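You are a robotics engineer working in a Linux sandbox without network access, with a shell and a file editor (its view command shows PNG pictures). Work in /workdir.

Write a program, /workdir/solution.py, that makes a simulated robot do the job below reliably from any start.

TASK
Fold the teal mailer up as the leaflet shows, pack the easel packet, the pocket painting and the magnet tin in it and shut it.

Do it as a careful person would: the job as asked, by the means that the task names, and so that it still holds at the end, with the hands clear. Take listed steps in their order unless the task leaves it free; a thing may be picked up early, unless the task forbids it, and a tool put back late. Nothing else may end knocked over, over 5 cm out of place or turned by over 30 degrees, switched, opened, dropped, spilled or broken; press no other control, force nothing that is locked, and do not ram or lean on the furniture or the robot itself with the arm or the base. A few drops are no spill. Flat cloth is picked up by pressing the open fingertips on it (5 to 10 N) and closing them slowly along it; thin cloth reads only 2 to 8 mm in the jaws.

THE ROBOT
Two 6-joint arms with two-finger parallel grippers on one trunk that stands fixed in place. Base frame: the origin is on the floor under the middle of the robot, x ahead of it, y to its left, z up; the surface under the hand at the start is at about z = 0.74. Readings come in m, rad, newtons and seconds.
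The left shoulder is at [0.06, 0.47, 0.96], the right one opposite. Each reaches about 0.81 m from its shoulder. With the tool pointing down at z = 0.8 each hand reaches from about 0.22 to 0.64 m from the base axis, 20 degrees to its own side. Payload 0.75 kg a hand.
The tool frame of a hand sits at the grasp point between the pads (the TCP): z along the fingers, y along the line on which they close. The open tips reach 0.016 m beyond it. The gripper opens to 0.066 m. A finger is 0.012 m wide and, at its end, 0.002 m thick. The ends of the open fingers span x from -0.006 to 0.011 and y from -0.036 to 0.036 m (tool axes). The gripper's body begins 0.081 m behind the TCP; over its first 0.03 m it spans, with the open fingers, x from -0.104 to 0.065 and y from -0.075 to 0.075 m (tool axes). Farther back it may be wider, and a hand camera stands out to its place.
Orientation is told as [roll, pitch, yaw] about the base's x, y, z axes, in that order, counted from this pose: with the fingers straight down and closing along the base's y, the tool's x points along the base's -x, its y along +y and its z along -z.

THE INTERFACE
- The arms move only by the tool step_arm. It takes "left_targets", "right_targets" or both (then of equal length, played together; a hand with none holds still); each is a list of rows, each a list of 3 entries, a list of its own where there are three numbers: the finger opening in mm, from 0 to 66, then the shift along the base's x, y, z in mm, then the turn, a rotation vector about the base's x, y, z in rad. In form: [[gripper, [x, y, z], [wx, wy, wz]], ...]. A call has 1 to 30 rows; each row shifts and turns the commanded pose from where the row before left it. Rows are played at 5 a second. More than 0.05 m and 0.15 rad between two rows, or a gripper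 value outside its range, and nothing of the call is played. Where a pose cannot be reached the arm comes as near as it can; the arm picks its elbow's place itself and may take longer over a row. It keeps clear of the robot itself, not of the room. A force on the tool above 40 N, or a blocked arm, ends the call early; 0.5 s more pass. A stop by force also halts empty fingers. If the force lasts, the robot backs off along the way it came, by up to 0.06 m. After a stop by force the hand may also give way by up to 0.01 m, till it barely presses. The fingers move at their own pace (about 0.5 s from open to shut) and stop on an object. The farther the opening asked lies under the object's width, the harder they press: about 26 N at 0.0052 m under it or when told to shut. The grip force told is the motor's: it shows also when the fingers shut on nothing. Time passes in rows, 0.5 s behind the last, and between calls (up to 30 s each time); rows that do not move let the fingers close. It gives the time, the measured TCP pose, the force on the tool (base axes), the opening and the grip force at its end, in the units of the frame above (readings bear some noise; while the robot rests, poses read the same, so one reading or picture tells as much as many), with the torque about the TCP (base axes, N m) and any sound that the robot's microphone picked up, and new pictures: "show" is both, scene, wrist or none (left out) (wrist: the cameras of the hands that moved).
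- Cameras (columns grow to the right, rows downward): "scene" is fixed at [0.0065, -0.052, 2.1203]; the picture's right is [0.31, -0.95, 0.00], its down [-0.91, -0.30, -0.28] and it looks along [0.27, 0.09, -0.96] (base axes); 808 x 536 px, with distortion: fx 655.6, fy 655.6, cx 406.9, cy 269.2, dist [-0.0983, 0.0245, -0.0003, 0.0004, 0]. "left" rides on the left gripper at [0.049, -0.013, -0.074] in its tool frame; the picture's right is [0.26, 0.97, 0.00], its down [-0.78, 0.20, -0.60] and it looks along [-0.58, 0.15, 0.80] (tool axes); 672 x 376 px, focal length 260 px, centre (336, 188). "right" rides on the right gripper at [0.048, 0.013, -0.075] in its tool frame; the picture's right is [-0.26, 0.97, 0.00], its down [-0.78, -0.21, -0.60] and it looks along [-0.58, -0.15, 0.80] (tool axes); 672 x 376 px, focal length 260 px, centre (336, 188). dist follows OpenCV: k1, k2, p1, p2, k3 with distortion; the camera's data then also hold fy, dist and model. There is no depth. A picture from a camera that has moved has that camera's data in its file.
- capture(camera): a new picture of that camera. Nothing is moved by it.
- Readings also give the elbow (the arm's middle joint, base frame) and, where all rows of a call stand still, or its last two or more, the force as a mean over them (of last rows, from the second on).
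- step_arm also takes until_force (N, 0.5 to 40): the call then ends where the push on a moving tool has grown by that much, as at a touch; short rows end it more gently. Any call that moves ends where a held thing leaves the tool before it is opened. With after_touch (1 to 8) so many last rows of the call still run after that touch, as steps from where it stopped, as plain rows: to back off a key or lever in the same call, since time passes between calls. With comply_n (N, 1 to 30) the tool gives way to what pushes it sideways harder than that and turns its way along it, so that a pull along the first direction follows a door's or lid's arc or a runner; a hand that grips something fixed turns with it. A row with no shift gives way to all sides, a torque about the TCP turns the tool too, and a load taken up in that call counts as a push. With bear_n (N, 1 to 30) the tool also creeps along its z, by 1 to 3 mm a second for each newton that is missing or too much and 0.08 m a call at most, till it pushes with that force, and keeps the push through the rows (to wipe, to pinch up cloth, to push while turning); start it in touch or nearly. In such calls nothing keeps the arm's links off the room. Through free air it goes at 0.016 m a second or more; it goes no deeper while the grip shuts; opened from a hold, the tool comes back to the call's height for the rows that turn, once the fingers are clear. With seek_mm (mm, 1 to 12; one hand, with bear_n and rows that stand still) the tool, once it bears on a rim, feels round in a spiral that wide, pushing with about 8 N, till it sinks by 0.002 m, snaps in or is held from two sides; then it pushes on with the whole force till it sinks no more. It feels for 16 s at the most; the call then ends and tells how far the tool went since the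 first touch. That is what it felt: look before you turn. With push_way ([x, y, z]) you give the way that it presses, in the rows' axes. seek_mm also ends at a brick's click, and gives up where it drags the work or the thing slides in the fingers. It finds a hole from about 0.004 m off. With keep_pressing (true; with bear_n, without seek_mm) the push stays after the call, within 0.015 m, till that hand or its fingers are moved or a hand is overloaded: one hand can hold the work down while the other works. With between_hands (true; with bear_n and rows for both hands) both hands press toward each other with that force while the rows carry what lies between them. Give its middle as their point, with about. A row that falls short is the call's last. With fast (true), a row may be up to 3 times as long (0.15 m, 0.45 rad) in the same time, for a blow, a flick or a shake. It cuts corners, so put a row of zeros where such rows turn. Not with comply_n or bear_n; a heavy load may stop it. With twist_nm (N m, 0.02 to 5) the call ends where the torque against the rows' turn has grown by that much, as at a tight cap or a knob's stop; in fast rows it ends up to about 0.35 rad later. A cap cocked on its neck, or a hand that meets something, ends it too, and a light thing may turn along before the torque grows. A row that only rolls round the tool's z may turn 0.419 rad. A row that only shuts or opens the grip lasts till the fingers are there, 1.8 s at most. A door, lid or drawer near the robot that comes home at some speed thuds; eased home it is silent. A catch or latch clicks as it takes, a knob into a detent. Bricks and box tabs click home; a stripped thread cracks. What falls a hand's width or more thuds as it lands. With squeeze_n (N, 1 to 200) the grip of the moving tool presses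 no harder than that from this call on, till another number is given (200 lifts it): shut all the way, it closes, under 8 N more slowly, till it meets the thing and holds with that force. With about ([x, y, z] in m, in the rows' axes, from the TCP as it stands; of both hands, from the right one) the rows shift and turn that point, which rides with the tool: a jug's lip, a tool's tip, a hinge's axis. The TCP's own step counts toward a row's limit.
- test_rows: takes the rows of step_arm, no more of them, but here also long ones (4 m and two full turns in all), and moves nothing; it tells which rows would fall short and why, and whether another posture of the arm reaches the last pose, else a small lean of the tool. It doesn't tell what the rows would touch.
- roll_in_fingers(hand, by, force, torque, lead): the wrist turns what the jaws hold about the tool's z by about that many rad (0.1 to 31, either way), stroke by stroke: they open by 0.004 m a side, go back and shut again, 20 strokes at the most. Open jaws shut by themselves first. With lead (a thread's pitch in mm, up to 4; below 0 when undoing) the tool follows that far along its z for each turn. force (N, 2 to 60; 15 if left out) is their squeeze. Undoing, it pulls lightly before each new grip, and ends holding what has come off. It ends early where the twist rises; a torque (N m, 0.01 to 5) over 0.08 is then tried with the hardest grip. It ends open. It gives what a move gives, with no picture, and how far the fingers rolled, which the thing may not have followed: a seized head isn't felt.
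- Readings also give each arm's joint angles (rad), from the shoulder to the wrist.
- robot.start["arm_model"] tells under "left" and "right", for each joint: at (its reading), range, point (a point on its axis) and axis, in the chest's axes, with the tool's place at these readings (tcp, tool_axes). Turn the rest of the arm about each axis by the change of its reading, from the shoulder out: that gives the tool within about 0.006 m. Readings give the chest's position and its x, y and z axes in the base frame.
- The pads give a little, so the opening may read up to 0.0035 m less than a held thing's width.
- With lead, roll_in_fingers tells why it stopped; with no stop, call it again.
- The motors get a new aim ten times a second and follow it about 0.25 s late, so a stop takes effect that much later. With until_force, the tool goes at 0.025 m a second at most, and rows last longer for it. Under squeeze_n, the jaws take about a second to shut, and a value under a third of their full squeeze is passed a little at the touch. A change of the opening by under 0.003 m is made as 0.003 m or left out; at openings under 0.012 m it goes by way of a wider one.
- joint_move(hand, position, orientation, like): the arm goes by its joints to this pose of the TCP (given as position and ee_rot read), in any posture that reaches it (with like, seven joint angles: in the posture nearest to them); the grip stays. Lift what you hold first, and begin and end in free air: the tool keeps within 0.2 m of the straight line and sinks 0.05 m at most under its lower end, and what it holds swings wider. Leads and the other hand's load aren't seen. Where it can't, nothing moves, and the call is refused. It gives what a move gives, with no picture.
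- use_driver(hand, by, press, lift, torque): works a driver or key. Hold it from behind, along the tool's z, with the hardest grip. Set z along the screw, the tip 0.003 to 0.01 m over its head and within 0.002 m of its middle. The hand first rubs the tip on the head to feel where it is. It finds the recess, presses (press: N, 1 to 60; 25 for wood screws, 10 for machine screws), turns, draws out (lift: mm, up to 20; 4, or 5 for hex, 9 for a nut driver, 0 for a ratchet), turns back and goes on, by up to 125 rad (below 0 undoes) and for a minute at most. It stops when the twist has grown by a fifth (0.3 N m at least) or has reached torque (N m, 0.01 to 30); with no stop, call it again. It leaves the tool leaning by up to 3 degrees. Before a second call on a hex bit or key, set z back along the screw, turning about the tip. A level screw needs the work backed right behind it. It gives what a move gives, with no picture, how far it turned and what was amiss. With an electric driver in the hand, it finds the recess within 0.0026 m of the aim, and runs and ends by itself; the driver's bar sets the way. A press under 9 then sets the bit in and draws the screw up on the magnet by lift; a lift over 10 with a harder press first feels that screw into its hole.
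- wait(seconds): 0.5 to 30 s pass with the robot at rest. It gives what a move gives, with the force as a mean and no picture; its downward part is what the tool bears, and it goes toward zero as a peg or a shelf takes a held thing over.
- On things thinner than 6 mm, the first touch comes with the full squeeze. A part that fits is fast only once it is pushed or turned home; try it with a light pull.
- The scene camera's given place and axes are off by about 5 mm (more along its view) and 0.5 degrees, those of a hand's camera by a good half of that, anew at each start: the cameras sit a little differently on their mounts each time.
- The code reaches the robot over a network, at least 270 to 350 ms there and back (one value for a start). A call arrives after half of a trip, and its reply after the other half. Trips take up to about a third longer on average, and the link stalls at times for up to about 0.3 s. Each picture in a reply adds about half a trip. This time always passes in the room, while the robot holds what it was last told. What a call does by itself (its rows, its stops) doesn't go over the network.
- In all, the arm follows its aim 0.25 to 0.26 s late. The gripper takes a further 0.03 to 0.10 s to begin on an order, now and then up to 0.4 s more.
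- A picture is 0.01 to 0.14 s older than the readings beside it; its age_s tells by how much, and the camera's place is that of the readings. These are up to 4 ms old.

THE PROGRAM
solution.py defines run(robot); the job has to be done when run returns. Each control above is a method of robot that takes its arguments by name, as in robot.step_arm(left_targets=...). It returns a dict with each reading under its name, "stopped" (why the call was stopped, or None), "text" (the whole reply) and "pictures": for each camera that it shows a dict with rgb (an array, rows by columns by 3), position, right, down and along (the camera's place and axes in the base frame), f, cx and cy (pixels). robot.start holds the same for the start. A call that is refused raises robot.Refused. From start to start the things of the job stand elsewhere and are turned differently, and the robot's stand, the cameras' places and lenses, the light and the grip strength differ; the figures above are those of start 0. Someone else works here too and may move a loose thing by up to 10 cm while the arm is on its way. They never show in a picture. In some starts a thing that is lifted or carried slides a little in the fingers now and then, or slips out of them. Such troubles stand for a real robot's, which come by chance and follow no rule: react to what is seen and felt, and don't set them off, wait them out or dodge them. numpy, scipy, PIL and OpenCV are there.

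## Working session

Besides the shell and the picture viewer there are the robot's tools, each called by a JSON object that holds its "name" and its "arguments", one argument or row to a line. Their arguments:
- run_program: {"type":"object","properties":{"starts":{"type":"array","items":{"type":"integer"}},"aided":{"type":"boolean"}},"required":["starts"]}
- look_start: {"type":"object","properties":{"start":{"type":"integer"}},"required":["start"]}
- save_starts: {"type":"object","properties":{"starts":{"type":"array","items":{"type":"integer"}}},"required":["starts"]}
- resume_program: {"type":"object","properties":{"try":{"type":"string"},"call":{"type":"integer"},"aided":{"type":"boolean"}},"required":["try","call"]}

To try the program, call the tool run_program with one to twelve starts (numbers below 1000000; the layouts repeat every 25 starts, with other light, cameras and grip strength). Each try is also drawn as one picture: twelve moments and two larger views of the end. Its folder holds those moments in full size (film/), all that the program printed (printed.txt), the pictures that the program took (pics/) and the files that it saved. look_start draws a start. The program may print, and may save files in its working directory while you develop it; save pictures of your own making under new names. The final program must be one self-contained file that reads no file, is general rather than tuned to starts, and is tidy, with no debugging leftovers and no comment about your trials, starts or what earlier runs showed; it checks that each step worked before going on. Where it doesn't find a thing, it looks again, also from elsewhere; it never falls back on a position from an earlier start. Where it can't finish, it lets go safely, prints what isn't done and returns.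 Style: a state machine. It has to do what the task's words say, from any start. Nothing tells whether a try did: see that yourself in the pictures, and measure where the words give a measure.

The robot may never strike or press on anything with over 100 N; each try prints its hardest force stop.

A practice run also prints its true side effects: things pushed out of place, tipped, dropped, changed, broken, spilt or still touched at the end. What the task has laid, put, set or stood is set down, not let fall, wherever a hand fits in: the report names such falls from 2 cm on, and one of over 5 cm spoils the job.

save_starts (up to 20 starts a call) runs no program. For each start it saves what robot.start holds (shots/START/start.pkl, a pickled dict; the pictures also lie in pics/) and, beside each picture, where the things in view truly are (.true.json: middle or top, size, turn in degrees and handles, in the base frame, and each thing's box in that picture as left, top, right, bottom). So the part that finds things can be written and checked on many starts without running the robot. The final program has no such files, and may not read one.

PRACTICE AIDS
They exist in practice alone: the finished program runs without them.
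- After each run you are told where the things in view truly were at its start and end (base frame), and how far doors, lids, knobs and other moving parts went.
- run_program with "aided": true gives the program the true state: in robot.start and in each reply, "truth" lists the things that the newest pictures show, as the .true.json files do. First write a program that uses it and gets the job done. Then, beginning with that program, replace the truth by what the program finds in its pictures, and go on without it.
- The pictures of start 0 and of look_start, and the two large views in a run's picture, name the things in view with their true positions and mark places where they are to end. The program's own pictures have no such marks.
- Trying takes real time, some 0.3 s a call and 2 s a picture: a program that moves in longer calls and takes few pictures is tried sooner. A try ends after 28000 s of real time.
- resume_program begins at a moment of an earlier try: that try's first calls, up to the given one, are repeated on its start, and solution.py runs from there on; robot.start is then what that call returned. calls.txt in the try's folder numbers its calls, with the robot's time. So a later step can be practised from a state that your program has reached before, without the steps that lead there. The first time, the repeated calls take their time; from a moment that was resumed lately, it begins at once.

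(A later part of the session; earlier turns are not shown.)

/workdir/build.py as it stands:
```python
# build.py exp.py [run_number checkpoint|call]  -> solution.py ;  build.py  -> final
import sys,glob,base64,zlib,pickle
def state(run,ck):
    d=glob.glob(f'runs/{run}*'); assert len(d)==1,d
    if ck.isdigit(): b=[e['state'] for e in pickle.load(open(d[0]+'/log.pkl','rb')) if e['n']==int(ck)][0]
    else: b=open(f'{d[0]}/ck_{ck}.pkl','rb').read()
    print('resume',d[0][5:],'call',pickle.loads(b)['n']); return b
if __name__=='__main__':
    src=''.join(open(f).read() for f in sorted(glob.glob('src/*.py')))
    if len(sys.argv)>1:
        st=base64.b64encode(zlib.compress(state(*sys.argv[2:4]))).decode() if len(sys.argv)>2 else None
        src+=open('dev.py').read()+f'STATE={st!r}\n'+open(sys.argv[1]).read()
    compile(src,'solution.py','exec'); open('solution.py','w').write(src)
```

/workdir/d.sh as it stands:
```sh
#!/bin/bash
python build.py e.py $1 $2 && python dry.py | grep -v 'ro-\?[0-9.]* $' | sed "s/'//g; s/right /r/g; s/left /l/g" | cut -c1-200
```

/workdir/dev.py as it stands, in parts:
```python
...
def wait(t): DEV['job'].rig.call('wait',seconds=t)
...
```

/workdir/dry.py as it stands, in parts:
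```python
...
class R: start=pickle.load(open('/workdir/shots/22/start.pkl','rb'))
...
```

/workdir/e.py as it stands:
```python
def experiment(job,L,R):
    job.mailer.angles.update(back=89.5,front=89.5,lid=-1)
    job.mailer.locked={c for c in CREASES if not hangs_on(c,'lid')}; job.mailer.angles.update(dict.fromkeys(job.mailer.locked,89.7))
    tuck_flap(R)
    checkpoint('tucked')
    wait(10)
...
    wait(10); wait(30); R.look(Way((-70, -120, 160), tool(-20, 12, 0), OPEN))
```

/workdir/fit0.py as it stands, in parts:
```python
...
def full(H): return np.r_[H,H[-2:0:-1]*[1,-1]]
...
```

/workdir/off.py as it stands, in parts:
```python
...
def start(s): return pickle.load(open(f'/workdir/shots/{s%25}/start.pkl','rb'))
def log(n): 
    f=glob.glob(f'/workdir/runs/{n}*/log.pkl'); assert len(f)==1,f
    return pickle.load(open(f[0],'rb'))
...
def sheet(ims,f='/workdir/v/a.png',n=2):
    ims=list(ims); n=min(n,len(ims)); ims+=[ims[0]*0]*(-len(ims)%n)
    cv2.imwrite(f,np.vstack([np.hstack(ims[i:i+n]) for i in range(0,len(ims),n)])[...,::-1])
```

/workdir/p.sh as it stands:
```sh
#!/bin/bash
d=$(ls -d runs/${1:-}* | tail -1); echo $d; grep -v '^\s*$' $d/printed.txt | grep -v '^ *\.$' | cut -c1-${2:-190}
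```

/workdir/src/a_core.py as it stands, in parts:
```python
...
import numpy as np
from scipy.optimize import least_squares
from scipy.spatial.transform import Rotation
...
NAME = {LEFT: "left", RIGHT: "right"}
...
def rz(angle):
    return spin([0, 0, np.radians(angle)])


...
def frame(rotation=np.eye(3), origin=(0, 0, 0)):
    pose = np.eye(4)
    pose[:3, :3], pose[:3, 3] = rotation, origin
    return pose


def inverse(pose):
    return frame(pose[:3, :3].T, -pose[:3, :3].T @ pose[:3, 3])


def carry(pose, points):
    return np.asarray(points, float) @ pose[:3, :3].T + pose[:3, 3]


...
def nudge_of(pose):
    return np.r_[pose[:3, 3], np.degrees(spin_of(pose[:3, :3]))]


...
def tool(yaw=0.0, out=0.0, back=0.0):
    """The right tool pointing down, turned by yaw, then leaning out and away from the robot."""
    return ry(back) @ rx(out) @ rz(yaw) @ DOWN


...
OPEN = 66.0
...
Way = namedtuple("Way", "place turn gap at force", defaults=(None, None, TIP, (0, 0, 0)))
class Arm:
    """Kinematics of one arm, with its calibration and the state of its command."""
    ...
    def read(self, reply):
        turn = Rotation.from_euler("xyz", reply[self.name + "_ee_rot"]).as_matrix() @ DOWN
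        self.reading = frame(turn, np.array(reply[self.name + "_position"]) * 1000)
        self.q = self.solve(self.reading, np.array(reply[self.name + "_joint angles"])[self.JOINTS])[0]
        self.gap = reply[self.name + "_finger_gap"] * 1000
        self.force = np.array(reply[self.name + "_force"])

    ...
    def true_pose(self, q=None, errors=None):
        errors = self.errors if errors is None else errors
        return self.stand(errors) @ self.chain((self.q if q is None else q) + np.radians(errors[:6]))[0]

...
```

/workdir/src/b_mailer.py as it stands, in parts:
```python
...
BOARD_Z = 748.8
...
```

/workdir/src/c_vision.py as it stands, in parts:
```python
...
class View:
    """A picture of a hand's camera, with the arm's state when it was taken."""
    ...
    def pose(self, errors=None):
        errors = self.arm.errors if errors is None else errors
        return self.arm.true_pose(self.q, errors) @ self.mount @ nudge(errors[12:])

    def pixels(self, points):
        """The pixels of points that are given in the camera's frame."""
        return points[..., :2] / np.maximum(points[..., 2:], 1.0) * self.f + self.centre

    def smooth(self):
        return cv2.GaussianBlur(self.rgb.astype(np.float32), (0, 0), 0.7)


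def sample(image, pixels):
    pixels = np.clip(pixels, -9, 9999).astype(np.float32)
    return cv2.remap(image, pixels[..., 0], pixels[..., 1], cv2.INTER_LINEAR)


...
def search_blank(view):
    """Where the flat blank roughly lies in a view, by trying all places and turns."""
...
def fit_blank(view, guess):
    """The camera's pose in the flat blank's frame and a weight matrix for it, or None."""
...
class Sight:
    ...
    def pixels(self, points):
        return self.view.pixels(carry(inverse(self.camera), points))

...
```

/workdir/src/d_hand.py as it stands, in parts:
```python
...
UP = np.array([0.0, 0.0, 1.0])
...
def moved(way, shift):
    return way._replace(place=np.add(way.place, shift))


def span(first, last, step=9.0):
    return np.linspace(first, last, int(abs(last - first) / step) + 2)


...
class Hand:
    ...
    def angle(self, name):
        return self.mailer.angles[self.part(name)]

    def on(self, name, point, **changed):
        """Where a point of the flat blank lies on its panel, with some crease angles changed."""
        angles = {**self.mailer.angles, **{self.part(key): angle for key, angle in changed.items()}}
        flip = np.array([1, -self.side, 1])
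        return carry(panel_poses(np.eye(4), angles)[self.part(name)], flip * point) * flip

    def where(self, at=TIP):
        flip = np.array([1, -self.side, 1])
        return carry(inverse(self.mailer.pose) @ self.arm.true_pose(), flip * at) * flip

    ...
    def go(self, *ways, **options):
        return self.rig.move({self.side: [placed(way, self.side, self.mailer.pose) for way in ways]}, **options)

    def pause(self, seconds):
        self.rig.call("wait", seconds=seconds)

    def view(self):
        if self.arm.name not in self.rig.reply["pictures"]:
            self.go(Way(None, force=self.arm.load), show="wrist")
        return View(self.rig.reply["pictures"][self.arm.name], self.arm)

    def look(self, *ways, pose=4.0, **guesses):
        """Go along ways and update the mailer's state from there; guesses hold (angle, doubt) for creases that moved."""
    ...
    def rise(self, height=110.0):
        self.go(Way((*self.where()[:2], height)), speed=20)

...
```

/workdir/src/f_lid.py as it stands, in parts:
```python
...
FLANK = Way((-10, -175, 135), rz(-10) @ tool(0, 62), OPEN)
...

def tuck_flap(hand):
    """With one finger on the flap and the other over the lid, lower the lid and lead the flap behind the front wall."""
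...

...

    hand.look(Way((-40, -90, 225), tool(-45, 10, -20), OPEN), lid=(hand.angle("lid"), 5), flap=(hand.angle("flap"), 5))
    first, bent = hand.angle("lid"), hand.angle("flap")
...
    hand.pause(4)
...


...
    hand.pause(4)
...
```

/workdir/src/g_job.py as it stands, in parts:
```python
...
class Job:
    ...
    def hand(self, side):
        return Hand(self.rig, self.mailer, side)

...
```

View /workdir/v/a.png

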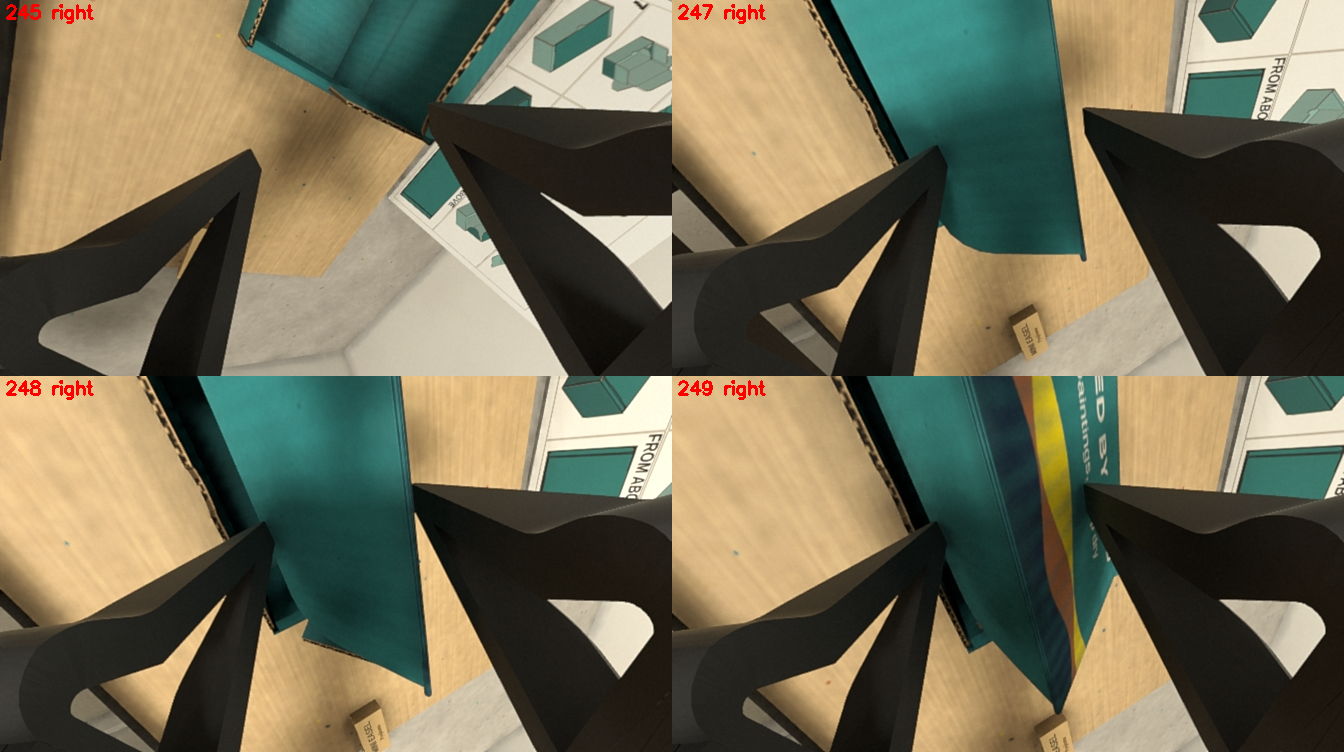

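```bash
cd /workdir && python - <<'EOF'
s=open('src/f_lid.py').read()
i=s.index('def tuck_flap')
s=s[:i]+'''def tuck_flap(hand):
    """With one finger on the flap and the other over the lid, lower the lid and lead the flap behind the front wall."""
    def on_flap(lid):
        flap = np.interp(lid, [first, max(48, first + 5)], [bent, 115])
        return Way(hand.on("flap", (265, -15, 0), lid=lid, flap=flap), tool(-90, 5, -25), 54, (3, -27, 16))

    def on_lid(lid):
        gap = np.interp(lid, [68, 80], [54, OPEN])
        return Way(hand.on("lid", (171, -15, 0), lid=lid), tool(-90, 5, np.interp(lid, [68, 90], [-8, 10])), gap, (3, gap / 2, 16))

    hand.look(Way((-40, -90, 225), tool(-45, 10, -20), OPEN), lid=(hand.angle("lid"), 5), flap=(hand.angle("flap"), 5))
    first, bent = hand.angle("lid"), hand.angle("flap")
    hand.go(moved(on_flap(first), (-10, 0, 30)), on_flap(first), speed=20)
    hand.go(*map(on_flap, span(first, 62, 4)), speed=6, show="wrist")
    hand.go(*[on_flap(62)._replace(turn=tool(-90, 5, lean)) for lean in span(-22, -8, 3)], show="wrist")
    hand.go(*map(on_lid, span(70, 80, 3)), speed=3, show="wrist")
    hand.go(*map(on_lid, span(80, 90, 3)), on_lid(90)._replace(force=-8 * UP), speed=3, show="wrist")
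    hand.pause(4)
    hand.rise(150)
    hand.look(Way((-70, -120, 160), tool(-20, 12, 0), OPEN), lid=(85, 10), flap=(92, 8))


def press_lid(hand):
    way = Way((-40, -5, 71), tool(0, 0, -8), OPEN)
    hand.go(moved(way, (0, 0, 50)))
    hand.go(way, way._replace(force=-8 * UP), way._replace(force=-16 * UP), speed=5)
    hand.pause(4)
    hand.go(way, moved(way, (0, 0, 50)), speed=6)
'''
open('src/f_lid.py','w').write(s)
s=open('e.py').read()
s=s.replace("    lower_lid(R)\n","    wait(10)\n    press_lid(R)\n").replace("R.look(FLANK)","wait(30); R.look(Way((-70, -120, 160), tool(-20, 12, 0), OPEN))")
open('e.py','w').write(s)
EOF
./d.sh 046 244
```

```text
resume 046_start22 call 244
246 tuck_flap r[ 51. -15. 208.] ro2.6 {fing/flap: 3}
247 tuck_flap r[-17. -15.  95.] ro2.9 {fing/flap: 3}
249 tuck_flap r[-26. -15.  82.] ro2.5 {fing/flap: 2}
251 tuck_flap r[-26. -15. 150.] ro2.4 {rail/lid: 0, rail/flap: 0, cam/flap: 0, wrist/flap: 0, fing/flap: 0}
252 tuck_flap r[ -70. -120.  160.] ro1.1 {fing/flap: 0}
== tucked
```

{"name": "resume_program", "arguments": {
  "try": "046_start22",
  "call": 244,
  "aided": true
}}

```text
start 22: the program ran to its end; ended at 718 s after 18 calls; force stops 0; side effects: none; picture: runs/048_start22/film.png
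truly, at the start (base frame, m): teal mailer middle [0.333, -0.018, 0.75], turned -90.0 degrees; easel packet middle [0.39, -0.38, 0.757], turned 93.0 degrees; teal mailer inside top [0.337, -0.018, 0.752], turned -90.0 degrees; pocket painting middle [0.419, 0.272, 0.757], turned -141.0 degrees; magnet tin middle [0.556, 0.252, 0.757], turned -159.0 degrees; teal mailer right wall top middle [0.334, -0.179, 0.75], turned to -0.0 degrees (shut 90.0, open 0.0); teal mailer right outer wall middle [0.334, -0.141, 0.75], turned to 0.0 degrees (shut 90.0, open 0.0); teal mailer right inner wall middle [0.335, -0.216, 0.75], turned to -0.0 degrees (shut 90.0, open 0.0); teal mailer right back ear middle [0.421, -0.126, 0.75], turned to 0.0 degrees (shut 90.0, open 0.0); teal mailer right front ear middle [0.247, -0.128, 0.75], turned to -0.0 degrees (shut 90.0, open 0.0); teal mailer right lid wing middle [0.509, -0.119, 0.75], turned to 0.0 degrees (shut 90.0, open 0.0); teal mailer back wall middle [0.422, -0.017, 0.75], turned to -0.0 degrees (shut 90.0, open 0.0); packing board middle [0.413, -0.017, 0.744], turned -90.0 degrees; teal mailer left inner wall middle [0.331, 0.18, 0.75], turned to -0.0 degrees (shut 90.0, open 0.0); teal mailer left wall top middle [0.332, 0.143, 0.75], turned to -0.0 degrees (shut 90.0, open 0.0); teal mailer left outer wall middle [0.332, 0.105, 0.75], turned to 0.0 degrees (shut 90.0, open 0.0)
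truly, at the end (base frame, m): teal mailer middle [0.375, -0.01, 0.75], turned -88.0 degrees; easel packet middle [0.392, -0.38, 0.757], turned 93.0 degrees; pocket painting middle [0.42, 0.272, 0.757], turned -141.0 degrees; magnet tin middle [0.557, 0.252, 0.757], turned -159.0 degrees; teal mailer left wall top middle [0.371, 0.075, 0.82], turned to 88.8 degrees (shut 90.0, open 0.0); teal mailer right wall top middle [0.378, -0.095, 0.82], turned to 88.4 degrees (shut 90.0, open 0.0); teal mailer left outer wall middle [0.371, 0.079, 0.785], turned to 89.6 degrees (shut 90.0, open 0.0); teal mailer right front ear middle [0.348, -0.096, 0.784], turned to 89.5 degrees (shut 90.0, open 0.0); teal mailer left lid wing middle [0.373, 0.068, 0.792], turned to 89.2 degrees (shut 90.0, open 0.0); teal mailer left inner wall middle [0.371, 0.072, 0.786], turned to 90.6 degrees (shut 90.0, open 0.0); teal mailer right lid wing middle [0.38, -0.087, 0.792], turned to 89.2 degrees (shut 90.0, open 0.0); teal mailer right outer wall middle [0.379, -0.098, 0.785], turned to 89.6 degrees (shut 90.0, open 0.0); teal mailer right inner wall middle [0.378, -0.091, 0.786], turned to 91.0 degrees (shut 90.0, open 0.0); teal mailer right back ear middle [0.408, -0.094, 0.783], turned to 89.5 degrees (shut 90.0, open 0.0); teal mailer lid middle [0.375, -0.01, 0.817], turned to 91.5 degrees (shut 90.0, open 0.0); teal mailer front wall middle [0.32, -0.012, 0.785], turned to 89.3 degrees (shut 90.0, open 0.0)
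truly, parts that move: teal mailer right wall top turns from 90 (shut) to 0 (open) degrees: -0 at the start, -0 to 88.4 on the way, 88.4 at the end; teal mailer right outer wall turns from 90 (shut) to 0 (open) degrees: 0 at the start, 0 to 89.6 on the way, 89.6 at the end; teal mailer right inner wall turns from 90 (shut) to 0 (open) degrees: -0 at the start, -0 to 91 on the way, 91 at the end; teal mailer right back ear turns from 90 (shut) to 0 (open) degrees: 0 at the start, 0 to 89.5 on the way, 89.5 at the end; teal mailer right front ear turns from 90 (shut) to 0 (open) degrees: -0 at the start, -0 to 89.5 on the way, 89.5 at the end; teal mailer right lid wing turns from 90 (shut) to 0 (open) degrees: 0 at the start, 0 to 89.2 on the way, 89.2 at the end; teal mailer back wall turns from 90 (shut) to 0 (open) degrees: -0 at the start, -0 to 91.1 on the way, 91 at the end; teal mailer left inner wall turns from 90 (shut) to 0 (open) degrees: -0 at the start, -0 to 91.2 on the way, 90.6 at the end
                                                                                                                                                                                                                                                                                                                                                                                                                                                                                                                                                                                                                                                                                                                                                                                                                                                                                                                                                                                                                                                                                                                                                                                                                                                                                                                                                                                                                                    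                                                                                                                                                                                                                                                                                                                                                                                                                                                                                                                                                                                                                                                                                                                                                                                                                                                                                                                                                                                                                                                                                                                                                              .
```

```bash
cd /workdir && ./p.sh
```

```text
runs/048_start22
245 t623 r(-40,-90,221) e(0,0,-4) F(-2,-4,-1) g65.9 | M(375,-7)y3 LW=85 LT=88 T=60 RW=86 LO=90 RT=88 RFe=90 RI=91 RO=90 RBe=90  
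   see (376,-11)y4 Lid=-1 T=59~3
246 t626 r(50,-14,206) e(-1,1,-2) F(0,0,4) g53.9 | M(375,-7)y3 T=66 B=89  
247 t633 r(-14,-15,105) e(2,0,1) F(0,0,6) g54.5 | M(376,-6)y3 T=117 Lid=44 RW=88 F=89 LW=88 B=91  
248 t634 r(-17,-14,96) e(0,1,1) F(-1,0,7) g54.6 | M(376,-6)y3 T=114 Lid=53  
249 t637 r(-16,-10,93) e(-1,5,6) F(-4,-3,6) g53.9 | M(379,-4)y3 T=106 Lid=63  
250 t639 r(-24,-12,85) e(2,3,3) F(-3,-3,4) g66.0 | M(378,-6)y3 Lid=77 T=101  
251 t641 r(-27,-14,77) e(-1,1,-1) F(-3,-3,8) g65.9 | M(376,-8)y3 Lid=91 T=88  
252 t646 | M(376,-8)y3  
253 t648 r(-27,-17,149) e(1,-2,-1) F(1,0,-2) g66.0 | M(375,-10)y2  
254 t651 r(-72,-121,158) e(-2,-1,-2) F(3,5,-1) g66.0 | M(375,-10)y2 LI=91  
   see (378,-14)y2 Lid=77[91] T=91 LW=86[89]
== checkpoint tucked call 254
255 t662 | M(375,-10)y2  
256 t664 r(-41,-7,118) e(-1,-2,-3) F(-3,-6,0) g66.0 | M(375,-10)y2  
257 t667 r(-40,-8,70) e(0,-3,-1) F(0,-2,20) g65.5 | M(375,-10)y2  
258 t672 | M(375,-10)y2  
259 t675 r(-40,-7,120) e(0,-2,-1) F(1,1,-3) g66.0 | M(375,-10)y2  
260 t686 | M(375,-10)y2  
261 t716 | M(375,-10)y2  
262 t718 r(-71,-121,158) e(-1,-1,-2) F(4,4,0) g66.0 | M(375,-10)y2  
   see (377,-14)y2 Lid=77[92] LW=86[89]
```

```bash
cd /workdir
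cat > t6.py <<'EOF'
exec(open('/workdir/off.py').read())
LY=pickle.load(open('LY.pkl','rb'))
print({k:v for k,v in LY[0]['easel packet'].items()}); print([ (n,LY[0][n]['size']) for n in ('pocket painting','magnet tin')], [k for k in LY[0] if 'mailer' not in k])
for s in range(25):
    print(s,*[f"{n[0]}({LY[s][n]['centre'][0]*1000:.0f},{LY[s][n]['centre'][1]*1000:.0f},{LY[s][n]['yaw']%180:.0f})" if n in LY[s] else '-' for n in ('teal mailer','easel packet','pocket painting','magnet tin')])
import json
ims=[]
for s in range(25):
    for cam in ('left','right'):
        f=glob.glob(f'shots/{s}/pics/*{cam}.true.json') or glob.glob(f'shots/{s}/*{cam}.true.json')
        J=json.load(open(f[0])); J=J if isinstance(J,list) else J.get('things')
        for t in J:
            if t['name'] in ('easel packet','pocket painting','magnet tin'):
                b=t['box']; cx,cy=(b[0]+b[2])//2,(b[1]+b[3])//2
                if 40<cx<632 and 25<cy<350: ims.append((t['name'],cv2.resize(cv2.getRectSubPix(start(s)['pictures'][cam]['rgb'],(100,100),(float(cx),float(cy))),(120,120))))
print(len(ims)); sheet([i for n,i in sorted(ims,key=lambda a:a[0])][:40],n=10)
EOF
python t6.py
```

```text
{'name': 'easel packet', 'centre': [0.411, -0.252, 0.757], 'size': [0.1, 0.04, 0.016], 'yaw': 24.0, 'tilt': 0, 'foot_top_z': [0.749, 0.765]}
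[('pocket painting', [0.076, 0.051, 0.016]), ('magnet tin', [0.054, 0.054, 0.016])] ['easel packet', 'pocket painting', 'magnet tin']
0 t(282,100,90) e(411,-252,24) p(386,446,45) m(514,294,133)
1 t(382,135,89) e(504,-222,175) p(497,423,34) m(398,412,126)
2 t(331,46,90) e(449,-260,28) p(519,377,19) m(369,356,152)
3 t(328,42,91) e(493,-237,29) p(434,395,67) m(430,292,68)
4 t(272,58,90) e(423,-292,98) p(421,414,123) m(473,247,162)
5 t(327,72,90) e(444,-104,6) p(562,339,31) m(419,419,179)
6 t(281,-47,91) e(310,-363,64) p(347,314,19) m(438,247,168)
7 t(335,-22,91) e(506,-343,120) p(376,300,80) m(545,206,7)
8 t(273,5,90) e(348,-351,7) p(345,352,154) m(501,315,59)
9 t(279,106,91) e(432,-111,96) p(429,320,92) m(280,385,124)
10 t(287,-2,91) e(396,-345,133) p(358,333,109) m(464,336,16)
11 t(284,-74,90) e(367,-404,14) p(401,131,16) m(366,283,116)
12 t(336,-90,91) e(495,-293,173) p(376,207,61) m(503,89,91)
13 t(327,-79,91) e(475,-365,144) p(417,222,133) m(544,204,26)
14 t(282,-12,90) e(404,-325,177) p(411,347,96) m(494,286,107)
15 t(278,-61,90) e(389,-432,23) p(387,179,14) m(350,297,128)
16 t(329,125,90) e(388,-221,141) p(500,474,6) m(516,315,42)
17 t(380,126,92) e(431,-226,44) p(559,343,85) m(576,463,108)
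18 t(333,124,89) e(365,-226,85) p(424,435,103) m(527,445,87)
19 t(327,-49,90) e(466,-268,64) p(393,288,135) m(482,270,176)
20 t(278,-93,89) e(430,-305,94) p(436,213,171) m(500,120,61)
21 t(287,128,90) e(396,-192,4) p(319,440,84) m(504,391,116)
22 t(333,-18,90) e(390,-380,93) p(419,272,39) m(556,252,21)
23 t(331,-26,91) e(471,-211,177) p(498,194,41) m(348,276,57)
24 t(328,115,91) e(486,-139,136) p(539,453,31) m(389,446,73)Traceback (most recent call last):
  File "/workdir/t6.py", line 14, in <module>
    b=t['box']; cx,cy=(b[0]+b[2])//2,(b[1]+b[3])//2
      ~^^^^^^^
KeyError: 'box'
```

View /workdir/v/a.png

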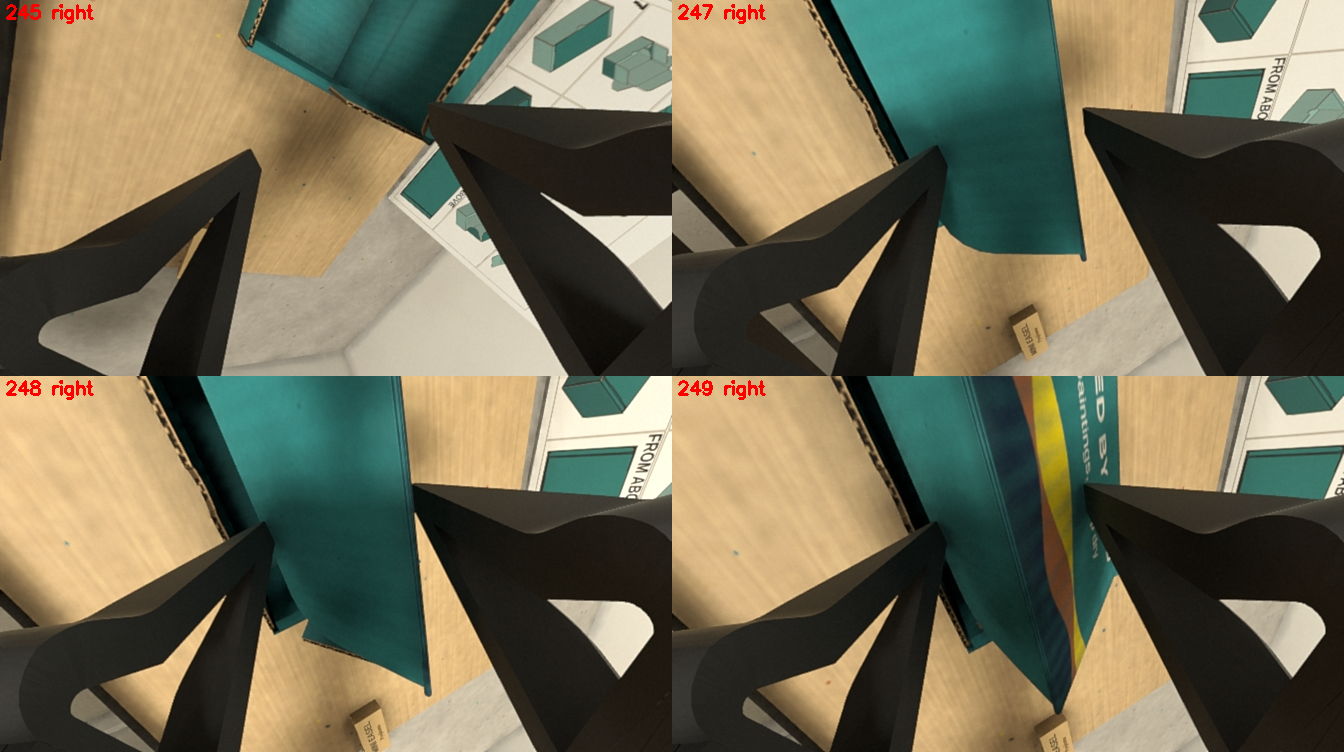

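```bash
cd /workdir && rm v/a.png; python - <<'EOF'
s=open('t6.py').read()
s=s[:s.index("print({k")]+s[s.index("import json"):]
s=s.replace("b=t['box']","b=[v for k,v in t.items() if 'box' in k or 'pix' in k or 'px' in k][0]")
open('t6.py','w').write(s)
EOF
python t6.py
```

```text
Traceback (most recent call last):
  File "/workdir/t6.py", line 11, in <module>
    b=[v for k,v in t.items() if 'box' in k or 'pix' in k or 'px' in k][0]; cx,cy=(b[0]+b[2])//2,(b[1]+b[3])//2
      ~~~~~~~~~~~~~~~~~~~~~~~~~~~~~~~~~~~~~~~~~~~~~~~~~~~~~~~~~~~~~~~~~^^^
IndexError: list index out of range
```

View /workdir/v/a.png

```text
The path /workdir/v/a.png does not exist. Please provide a valid path.
```

```bash
cd /workdir && cat > t6.py <<'EOF'
exec(open('/workdir/off.py').read())
LY=pickle.load(open('LY.pkl','rb')); ims=[]
for s in range(25):
    S=start(s)
    for side in NAME:
        v=View(S['pictures'][NAME[side]],Arm(side,S))
        for n in ('easel packet','pocket painting','magnet tin'):
            cx,cy=v.pixels(carry(inverse(v.pose()),np.array(LY[s][n]['centre'])*1000))
            if 40<cx<632 and 15<cy<250: ims.append((n,cv2.resize(cv2.getRectSubPix(v.rgb,(120,120),(float(cx),float(cy))),(120,120))))
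print(len(ims)); sheet([i for n,i in sorted(ims,key=lambda a:a[0])][:40],n=10)
EOF
python t6.py
```

```text
87
```

View /workdir/v/a.png

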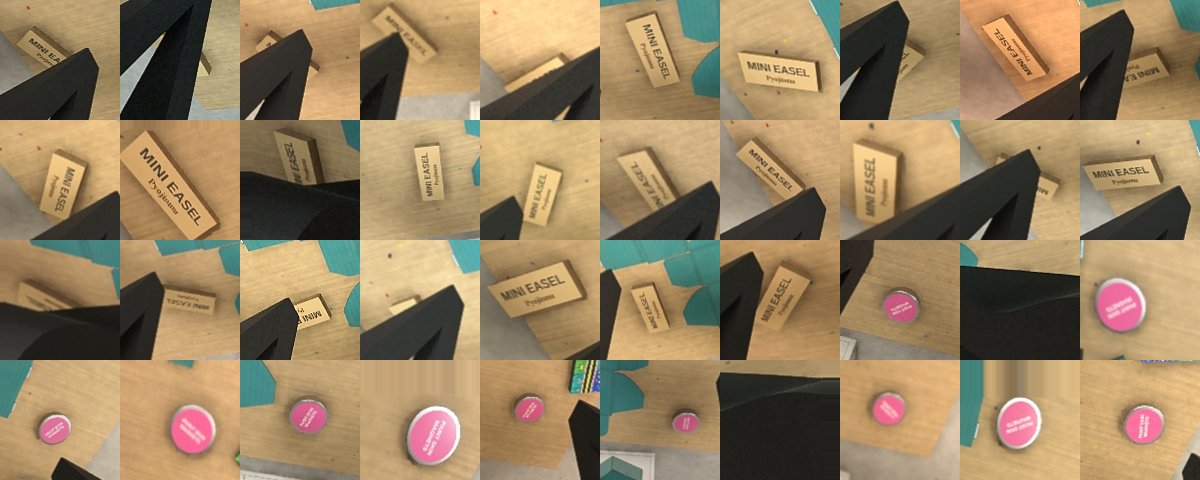

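```bash
cd /workdir && cat > t6.py <<'EOF'
exec(open('/workdir/off.py').read())
LY=pickle.load(open('LY.pkl','rb')); ims={}
for s in range(25):
    S=start(s)
    for side in NAME:
        v=View(S['pictures'][NAME[side]],Arm(side,S))
        g=search_blank(v); f=None if g is None else fit_blank(v,g)
        if not f: continue
        m=LY[s]['teal mailer']; cam=frame(rz(m['yaw']+90),[*(np.array(m['centre'][:2])*1000),BOARD_Z])@f[0]
        for n in ('easel packet','pocket painting','magnet tin'):
            t=LY[s][n]; P=frame(rz(t['yaw']),[*(np.array(t['centre'][:2])*1000),BOARD_Z+16])
            x,y=np.meshgrid(np.arange(-60,60,.5)+.25,-np.arange(-35,35,.5)-.25)
            c=carry(inverse(cam)@P,np.dstack([x,y,0*x])); im=sample(v.rgb,v.pixels(c))
            if (im.max(2)<45).mean()<.04: ims.setdefault(n,[]).append((c[70,120,2],im))
pickle.dump(ims,open('crops.pkl','wb'))
print({n:len(v) for n,v in ims.items()}); sheet([i for n in ims for d,i in (sorted(ims[n],key=lambda a:a[0])*5)[:5]],n=5)
EOF
python t6.py
```

```text
{'magnet tin': 23, 'pocket painting': 20, 'easel packet': 15}
```

View /workdir/v/a.png

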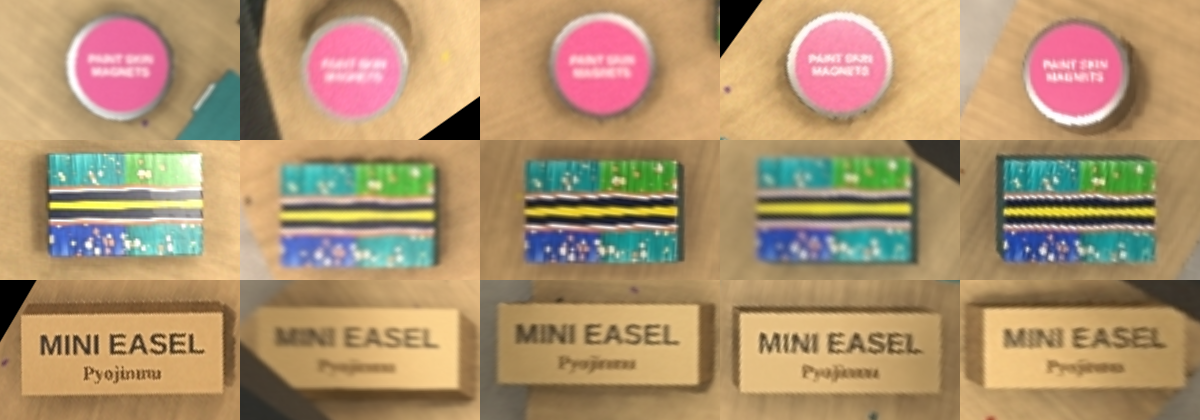

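```bash
cd /workdir && cat > src/c_wares.py <<'EOF'


# ------------------------------------------------------- finding the things

THICK = 16.0
Thing = namedtuple("Thing", "name length width trait points pattern")


def lightness(rgb):
    return np.log(rgb.mean(-1, keepdims=True) + 20)


def colour(rgb):
    return np.log(rgb + 30) - 0.5 * lightness(rgb)


def pinkness(rgb):
    red, green, blue = rgb[..., :1], rgb[..., 1:2], rgb[..., 2:]
    return np.clip(np.minimum(red - green - 15, 3 * (blue - green) + 25) / (red + 30) * 4, 0, 1)


def describe(name, length, width, trait, ground, marks, margin=-1.0):
    """A thing by the look of its top: marks are (left, right, bottom, top, colour, stencil) on a ground colour."""
    face = np.full((240, 240, 3), ground, np.float32)
    for left, right, bottom, top, ink, stencil in marks:
        patch = face[int(120 - 2 * top):int(120 - 2 * bottom), int(120 + 2 * left):int(120 + 2 * right)]
        patch += (ink - patch) * cv2.resize(stencil, patch.shape[1::-1], interpolation=cv2.INTER_AREA)[..., None]
    x, y = np.meshgrid(*[np.arange(-size / 2 - margin, size / 2 + margin + 0.1) for size in (length, width)])
    pattern = trait(sample(cv2.GaussianBlur(face, (0, 0), 2.5), np.dstack([119.5 + 2 * x, 119.5 - 2 * y])))
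    return Thing(name, length, width, trait, np.dstack([x, y, 0 * x]), pattern)


def lettering(text):
    ink = cv2.putText(np.zeros((160, 900), np.uint8), text, (20, 110), cv2.FONT_HERSHEY_SIMPLEX, 4, 1, 16)
    x, y, width, height = cv2.boundingRect(ink)
    return ink[y:y + height, x:x + width].astype(np.float32)


SOLID = np.ones((1, 1), np.float32)
DISC = cv2.circle(np.zeros((201, 201), np.float32), (100, 100), 100, 1, -1)
TIN = describe("magnet tin", 54, 54, pinkness, (150, 150, 150), [(-23, 23, -23, 23, (240, 100, 160), DISC)], 4)
PAINTING = describe("pocket painting", 76, 51, colour, (50, 150, 150), [
    (0, 40, 10, 27, (90, 180, 60), SOLID), (-40, 0, -27, -10, (55, 80, 180), SOLID), (-40, 40, -11, 10, (200, 160, 150), SOLID),
    (-40, 40, -8, 7, (30, 35, 50), SOLID), (-40, 40, -2.5, 1.5, (230, 215, 50), SOLID)])
EASEL = describe("easel packet", 100, 40, lightness, (205, 170, 115), [
    (-41.5, 41.5, -0.5, 10, (60, 45, 30), lettering("MINI EASEL")), (-19.5, 19.5, -15, -6.5, (90, 70, 50), lettering("Pyojinmu"))])
THINGS = [TIN, PAINTING, EASEL]

FINGER = np.array([(x, y, z) for z, xs, ys in ((17, (-3, 9), (-1, 3)), (-29, (-20, 19), (3, 21)), (-50, (-28, 29), (5, 27)))
                   for x in xs for y in ys], float)


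def unhidden(view):
    """The view's picture with a fourth channel that is 1 where the hand's fingers leave it free."""
    free = np.ones(view.rgb.shape[:2], np.float32)
    for flip in (1, -1):
        corners = view.pixels(carry(inverse(view.pose()) @ view.arm.true_pose(view.q), (FINGER + [0, view.gap / 2, 0]) * [1, flip, 1]))
        cv2.fillConvexPoly(free, cv2.convexHull(corners.astype(np.int32)), 0)
    return np.dstack([view.smooth(), free])


def likeness(thing, view, image, pose):
    """How well the picture fits the thing's top at a pose: a correlation, lessened if little of it shows."""
    seen = sample(image, view.pixels(carry(pose, thing.points)))
    free = seen[..., 3] > 0.99
    if free.mean() < 0.3:
        return 0.0
    a, b = (values[free] - values[free].mean(0) for values in (thing.trait(seen[..., :3]), thing.pattern))
    return (a * b).sum() / np.sqrt(((a * a).sum() + 0.1 * (b * b).sum()) * (b * b).sum() + 1e-6) * min(1.0, free.mean() + 0.3)


def find_thing(thing, view, plane, reach):
    """The likeness and the pose of the thing's top where it fits best, within reach of a plane's origin."""
    image, plane_seen, cells = unhidden(view), inverse(view.pose()) @ plane, int(reach / 2) + 28
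    x, y = np.meshgrid(*[np.arange(-2 * cells, 2 * cells + 1.0)] * 2)
    seen = cv2.GaussianBlur(sample(image, view.pixels(carry(plane_seen, np.dstack([x, y, 0 * x])))), (0, 0), 1)[::2, ::2]
    free = (seen[..., 3] > 0.99).astype(np.float32)
    values = thing.trait(seen[..., :3]) * free[..., None]
    squares, trials = (values ** 2).sum(2), []

    def total(layer, kernel):
        return cv2.matchTemplate(np.ascontiguousarray(layer), np.ascontiguousarray(kernel), cv2.TM_CCORR)

    x, y = np.meshgrid(*[np.arange(-56.0, 57, 2)] * 2)
    for yaw in range(0, 360, 360 if thing is TIN else 6):
        spots = (np.dstack([x, y, 0 * x]) @ rz(yaw) - thing.points[0, 0])[..., :2]
        shape = (sample(np.ones(thing.pattern.shape[:2], np.float32), spots) > 0.99).astype(np.float32)
        pattern = np.atleast_3d(sample(thing.pattern - thing.pattern.mean((0, 1)), spots)) * shape[..., None]
        count = total(free, shape) + 1e-3
        a = np.array([total(layer, shape) for layer in np.moveaxis(values, 2, 0)])
        b = np.array([total(free, layer) for layer in np.moveaxis(pattern, 2, 0)])
        spread_a = np.maximum(total(squares, shape) - (a * a).sum(0) / count, 0)
        spread_b = np.maximum(total(free, (pattern ** 2).sum(2)) - (b * b).sum(0) / count, 1)
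        score = (total(values, pattern) - (a * b).sum(0) / count) / np.sqrt((spread_a + 0.1 * spread_b) * spread_b)
        share = count / shape.sum()
        _, best, _, place = cv2.minMaxLoc(np.where(share > 0.3, score * np.minimum(1, share + 0.3), 0))
        trials.append((best, [*(2.0 * (np.array(place) - cells + 28)), yaw]))

    def misfit(trial):
        return -likeness(thing, view, image, plane_seen @ frame(rz(trial[2]), [*trial[:2], 0]))

    fit = min((minimize(misfit, trial, method="Nelder-Mead",
                        options={"initial_simplex": trial + 1.5 * np.eye(4, 3, -1), "xatol": 0.1, "fatol": 0.01})
               for _, trial in sorted(trials)[-3:]), key=lambda result: result.fun)
    return -fit.fun, plane @ frame(rz(fit.x[2]), [*fit.x[:2], 0])
EOF
sed -i 's/^from scipy.optimize import least_squares/from scipy.optimize import least_squares, minimize/' src/a_core.py
cat > t6.py <<'EOF'
exec(open('/workdir/off.py').read())
LY=pickle.load(open('LY.pkl','rb')); res={t.name:[] for t in THINGS}; t0=time.time()
for s in range(0,25,int(sys.argv[1])):
    S=start(s)
    for side in NAME:
        v=View(S['pictures'][NAME[side]],Arm(side,S))
        g=search_blank(v); f=None if g is None else fit_blank(v,g)
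        if not f: continue
        m=LY[s]['teal mailer']; cam=frame(rz(m['yaw']+90),[*(np.array(m['centre'][:2])*1000),BOARD_Z])@f[0]
        D=v.pose()@inverse(cam)
        for th in THINGS:
            sc,P=find_thing(th,v,D@frame(origin=(400,side*250,BOARD_Z+16)),300); P=inverse(D)@P; t=LY[s][th.name]
            T=frame(rz(t['yaw']),[*(np.array(t['centre'][:2])*1000),BOARD_Z+16])
            vis=(sample(unhidden(v),v.pixels(carry(inverse(cam)@T,th.points)))[...,3]>.99).mean()*(abs(T[1,3]-side*250)<300)
            res[th.name].append((sc,vis,*nudge_of(inverse(T)@P)[[0,1,5]],s))
print(time.time()-t0)
for n,r in res.items():
    r=np.array(r); ok=np.hypot(r[:,2],r[:,3])<12
    print(n,'hits',np.sort(r[ok,0]),'\n bias',np.median(r[ok,2:5],0),'\n false',np.sort(r[~ok,0])[-10:],'\n missed',r[~ok&(r[:,1]>.5)][:,[0,1,5]].round(2).tolist())
EOF
python t6.py 1
```

```text
127.18586421012878
magnet tin hits [0.89 0.91 0.91 0.92 0.92 0.92 0.92 0.93 0.93 0.93 0.93 0.93 0.93 0.94 0.94 0.94 0.94 0.94 0.94 0.94 0.94 0.95 0.95 0.95] 
 bias [-0.13  0.2  26.29] 
 false [0. 0. 0. 0. 0. 0. 0. 0. 0. 0.] 
 missed []
pocket painting hits [0.58 0.68 0.7  0.76 0.78 0.78 0.78 0.79 0.79 0.79 0.79 0.8  0.8  0.8  0.8  0.8  0.8  0.8  0.81 0.81 0.82 0.82 0.82] 
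 bias [-0.14  0.99 -0.06] 
 false [0.45 0.45 0.45 0.47 0.47 0.47 0.48 0.5  0.51 0.53] 
 missed []
easel packet hits [0.6  0.64 0.66 0.66 0.69 0.7  0.72 0.73 0.74 0.76 0.76 0.77 0.77 0.78 0.79] 
 bias [-0.59  0.    0.28] 
 false [0.65 0.66 0.66 0.67 0.67 0.68 0.68 0.69 0.7  0.72] 
 missed [[0.66, 0.58, 14.0], [0.64, 0.97, 16.0]]
```

```bash
cd /workdir && cat > t7.py <<'EOF'
exec(open('/workdir/off.py').read())
C=pickle.load(open('crops.pkl','rb')); out=[]
for th in (EASEL,PAINTING):
    im=sorted(C[th.name],key=lambda a:a[0])[0][1]
    p=th.pattern[::-1]; p=((p-p.min())/np.ptp(p)*255).astype(np.uint8); p=np.repeat(p,3//p.shape[2],2)
    c=np.zeros((350,600,3),np.uint8); p=cv2.resize(p,None,fx=5,fy=5); c[(350-p.shape[0])//2:,(600-p.shape[1])//2:][:p.shape[0],:p.shape[1]]=p
    out+=[cv2.resize(im,(600,350),interpolation=cv2.INTER_CUBIC)[35:-35],c[35:-35]]
sheet([out[0],out[2],out[1],out[3]])
EOF
python t7.py
```

```text
(no output)
```

View /workdir/v/a.png

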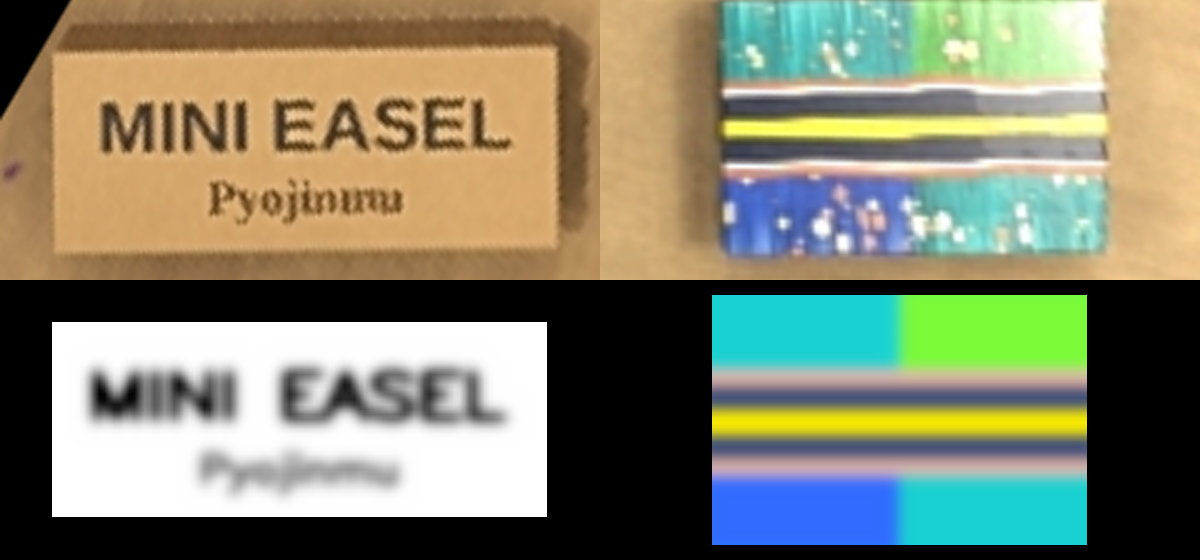

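```bash
cd /workdir && python - <<'EOF'
s=open('src/c_wares.py').read()
i=s.index('PAINTING = '); j=s.index('THINGS = ')
s=s[:i]+'''PAINTING = describe("pocket painting", 76, 51, colour, (50, 150, 150), [
    (0, 40, 9, 27, (90, 180, 60), SOLID), (-40, 0, -27, -9, (60, 80, 180), SOLID), (-40, 40, -9.5, 9.5, (200, 160, 150), SOLID),
    (-40, 40, -7, 7, (35, 40, 55), SOLID), (-40, 40, -2, 2, (230, 215, 50), SOLID)])
EASEL = describe("easel packet", 100, 40, colour, (205, 170, 115), [
    *[(left, left + width, -0.5, 10, (70, 55, 35), lettering(letter)) for letter, left, width in zip(
        "MINIEASEL", (-41, -29, -25, -14, -6.5, 2, 13, 23, 33), (10.5, 2, 9.5, 2.5, 8, 10.5, 9, 8.5, 8))],
    (-19.5, 19.5, -14.5, -6.5, (70, 55, 35), lettering("Pyojinmu"))])
'''+s[j:]
s=s.replace('''def lightness(rgb):
    return np.log(rgb.mean(-1, keepdims=True) + 20)


def colour(rgb):
    return np.log(rgb + 30) - 0.5 * lightness(rgb)
''','''def colour(rgb):
    return np.log(rgb + 30) - 0.6 * np.log(rgb.mean(-1, keepdims=True) + 30)
''')
s=s.replace('''def likeness(''','''def agreement(product, seen, known, share):
    """A correlation from sums of products and squares, lessened by a wrong contrast or if only a share is in sight."""
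    return product / np.sqrt((0.9 * seen + 0.1 * known) * (0.1 * seen + 0.9 * known) + 1e-6) * np.interp(share, [0.25, 0.4, 0.7], [0, 0.8, 1])


def likeness(''').replace('''    """How well the picture fits the thing's top at a pose: a correlation, lessened if little of it shows."""''','''    """How well the picture fits the thing's top at a pose in the camera's frame."""''')
s=s.replace("    return (a * b).sum() / np.sqrt(((a * a).sum() + 0.1 * (b * b).sum()) * (b * b).sum() + 1e-6) * min(1.0, free.mean() + 0.3)","    return agreement((a * b).sum(), (a * a).sum(), (b * b).sum(), free.mean())")
i=s.index("        score = (total(values"); j=s.index("        trials.append")
s=s[:i]+'''        product = total(values, pattern) - (a * b).sum(0) / count
        _, best, _, place = cv2.minMaxLoc(agreement(product, spread_a, spread_b, count / shape.sum()))
'''+s[j:]
open('src/c_wares.py','w').write(s)
EOF
python t6.py 1
```

```text
199.78240537643433
magnet tin hits [0.94 0.96 0.96 0.97 0.97 0.97 0.97 0.97 0.98 0.98 0.98 0.98 0.98 0.98 0.99 0.99 0.99 0.99 0.99 0.99 0.99 1.   1.   1.  ] 
 bias [-0.13  0.21 26.3 ] 
 false [0. 0. 0. 0. 0. 0. 0. 0. 0. 0.] 
 missed []
pocket painting hits [0.65 0.77 0.77 0.84 0.85 0.85 0.86 0.86 0.86 0.86 0.87 0.87 0.87 0.88 0.88 0.88 0.88 0.88 0.88 0.88 0.89 0.89 0.89] 
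 bias [-0.16  0.45 -0.13] 
 false [0.56 0.57 0.57 0.57 0.57 0.58 0.58 0.6  0.6  0.6 ] 
 missed []
easel packet hits [0.72 0.72 0.73 0.74 0.74 0.75 0.77 0.78 0.8  0.81 0.83 0.86 0.86 0.87 0.87 0.88 0.89] 
 bias [-0.18 -0.24  0.12] 
 false [0.55 0.56 0.56 0.57 0.57 0.58 0.58 0.59 0.62 0.65] 
 missed [[0.59, 0.97, 16.0]]
```

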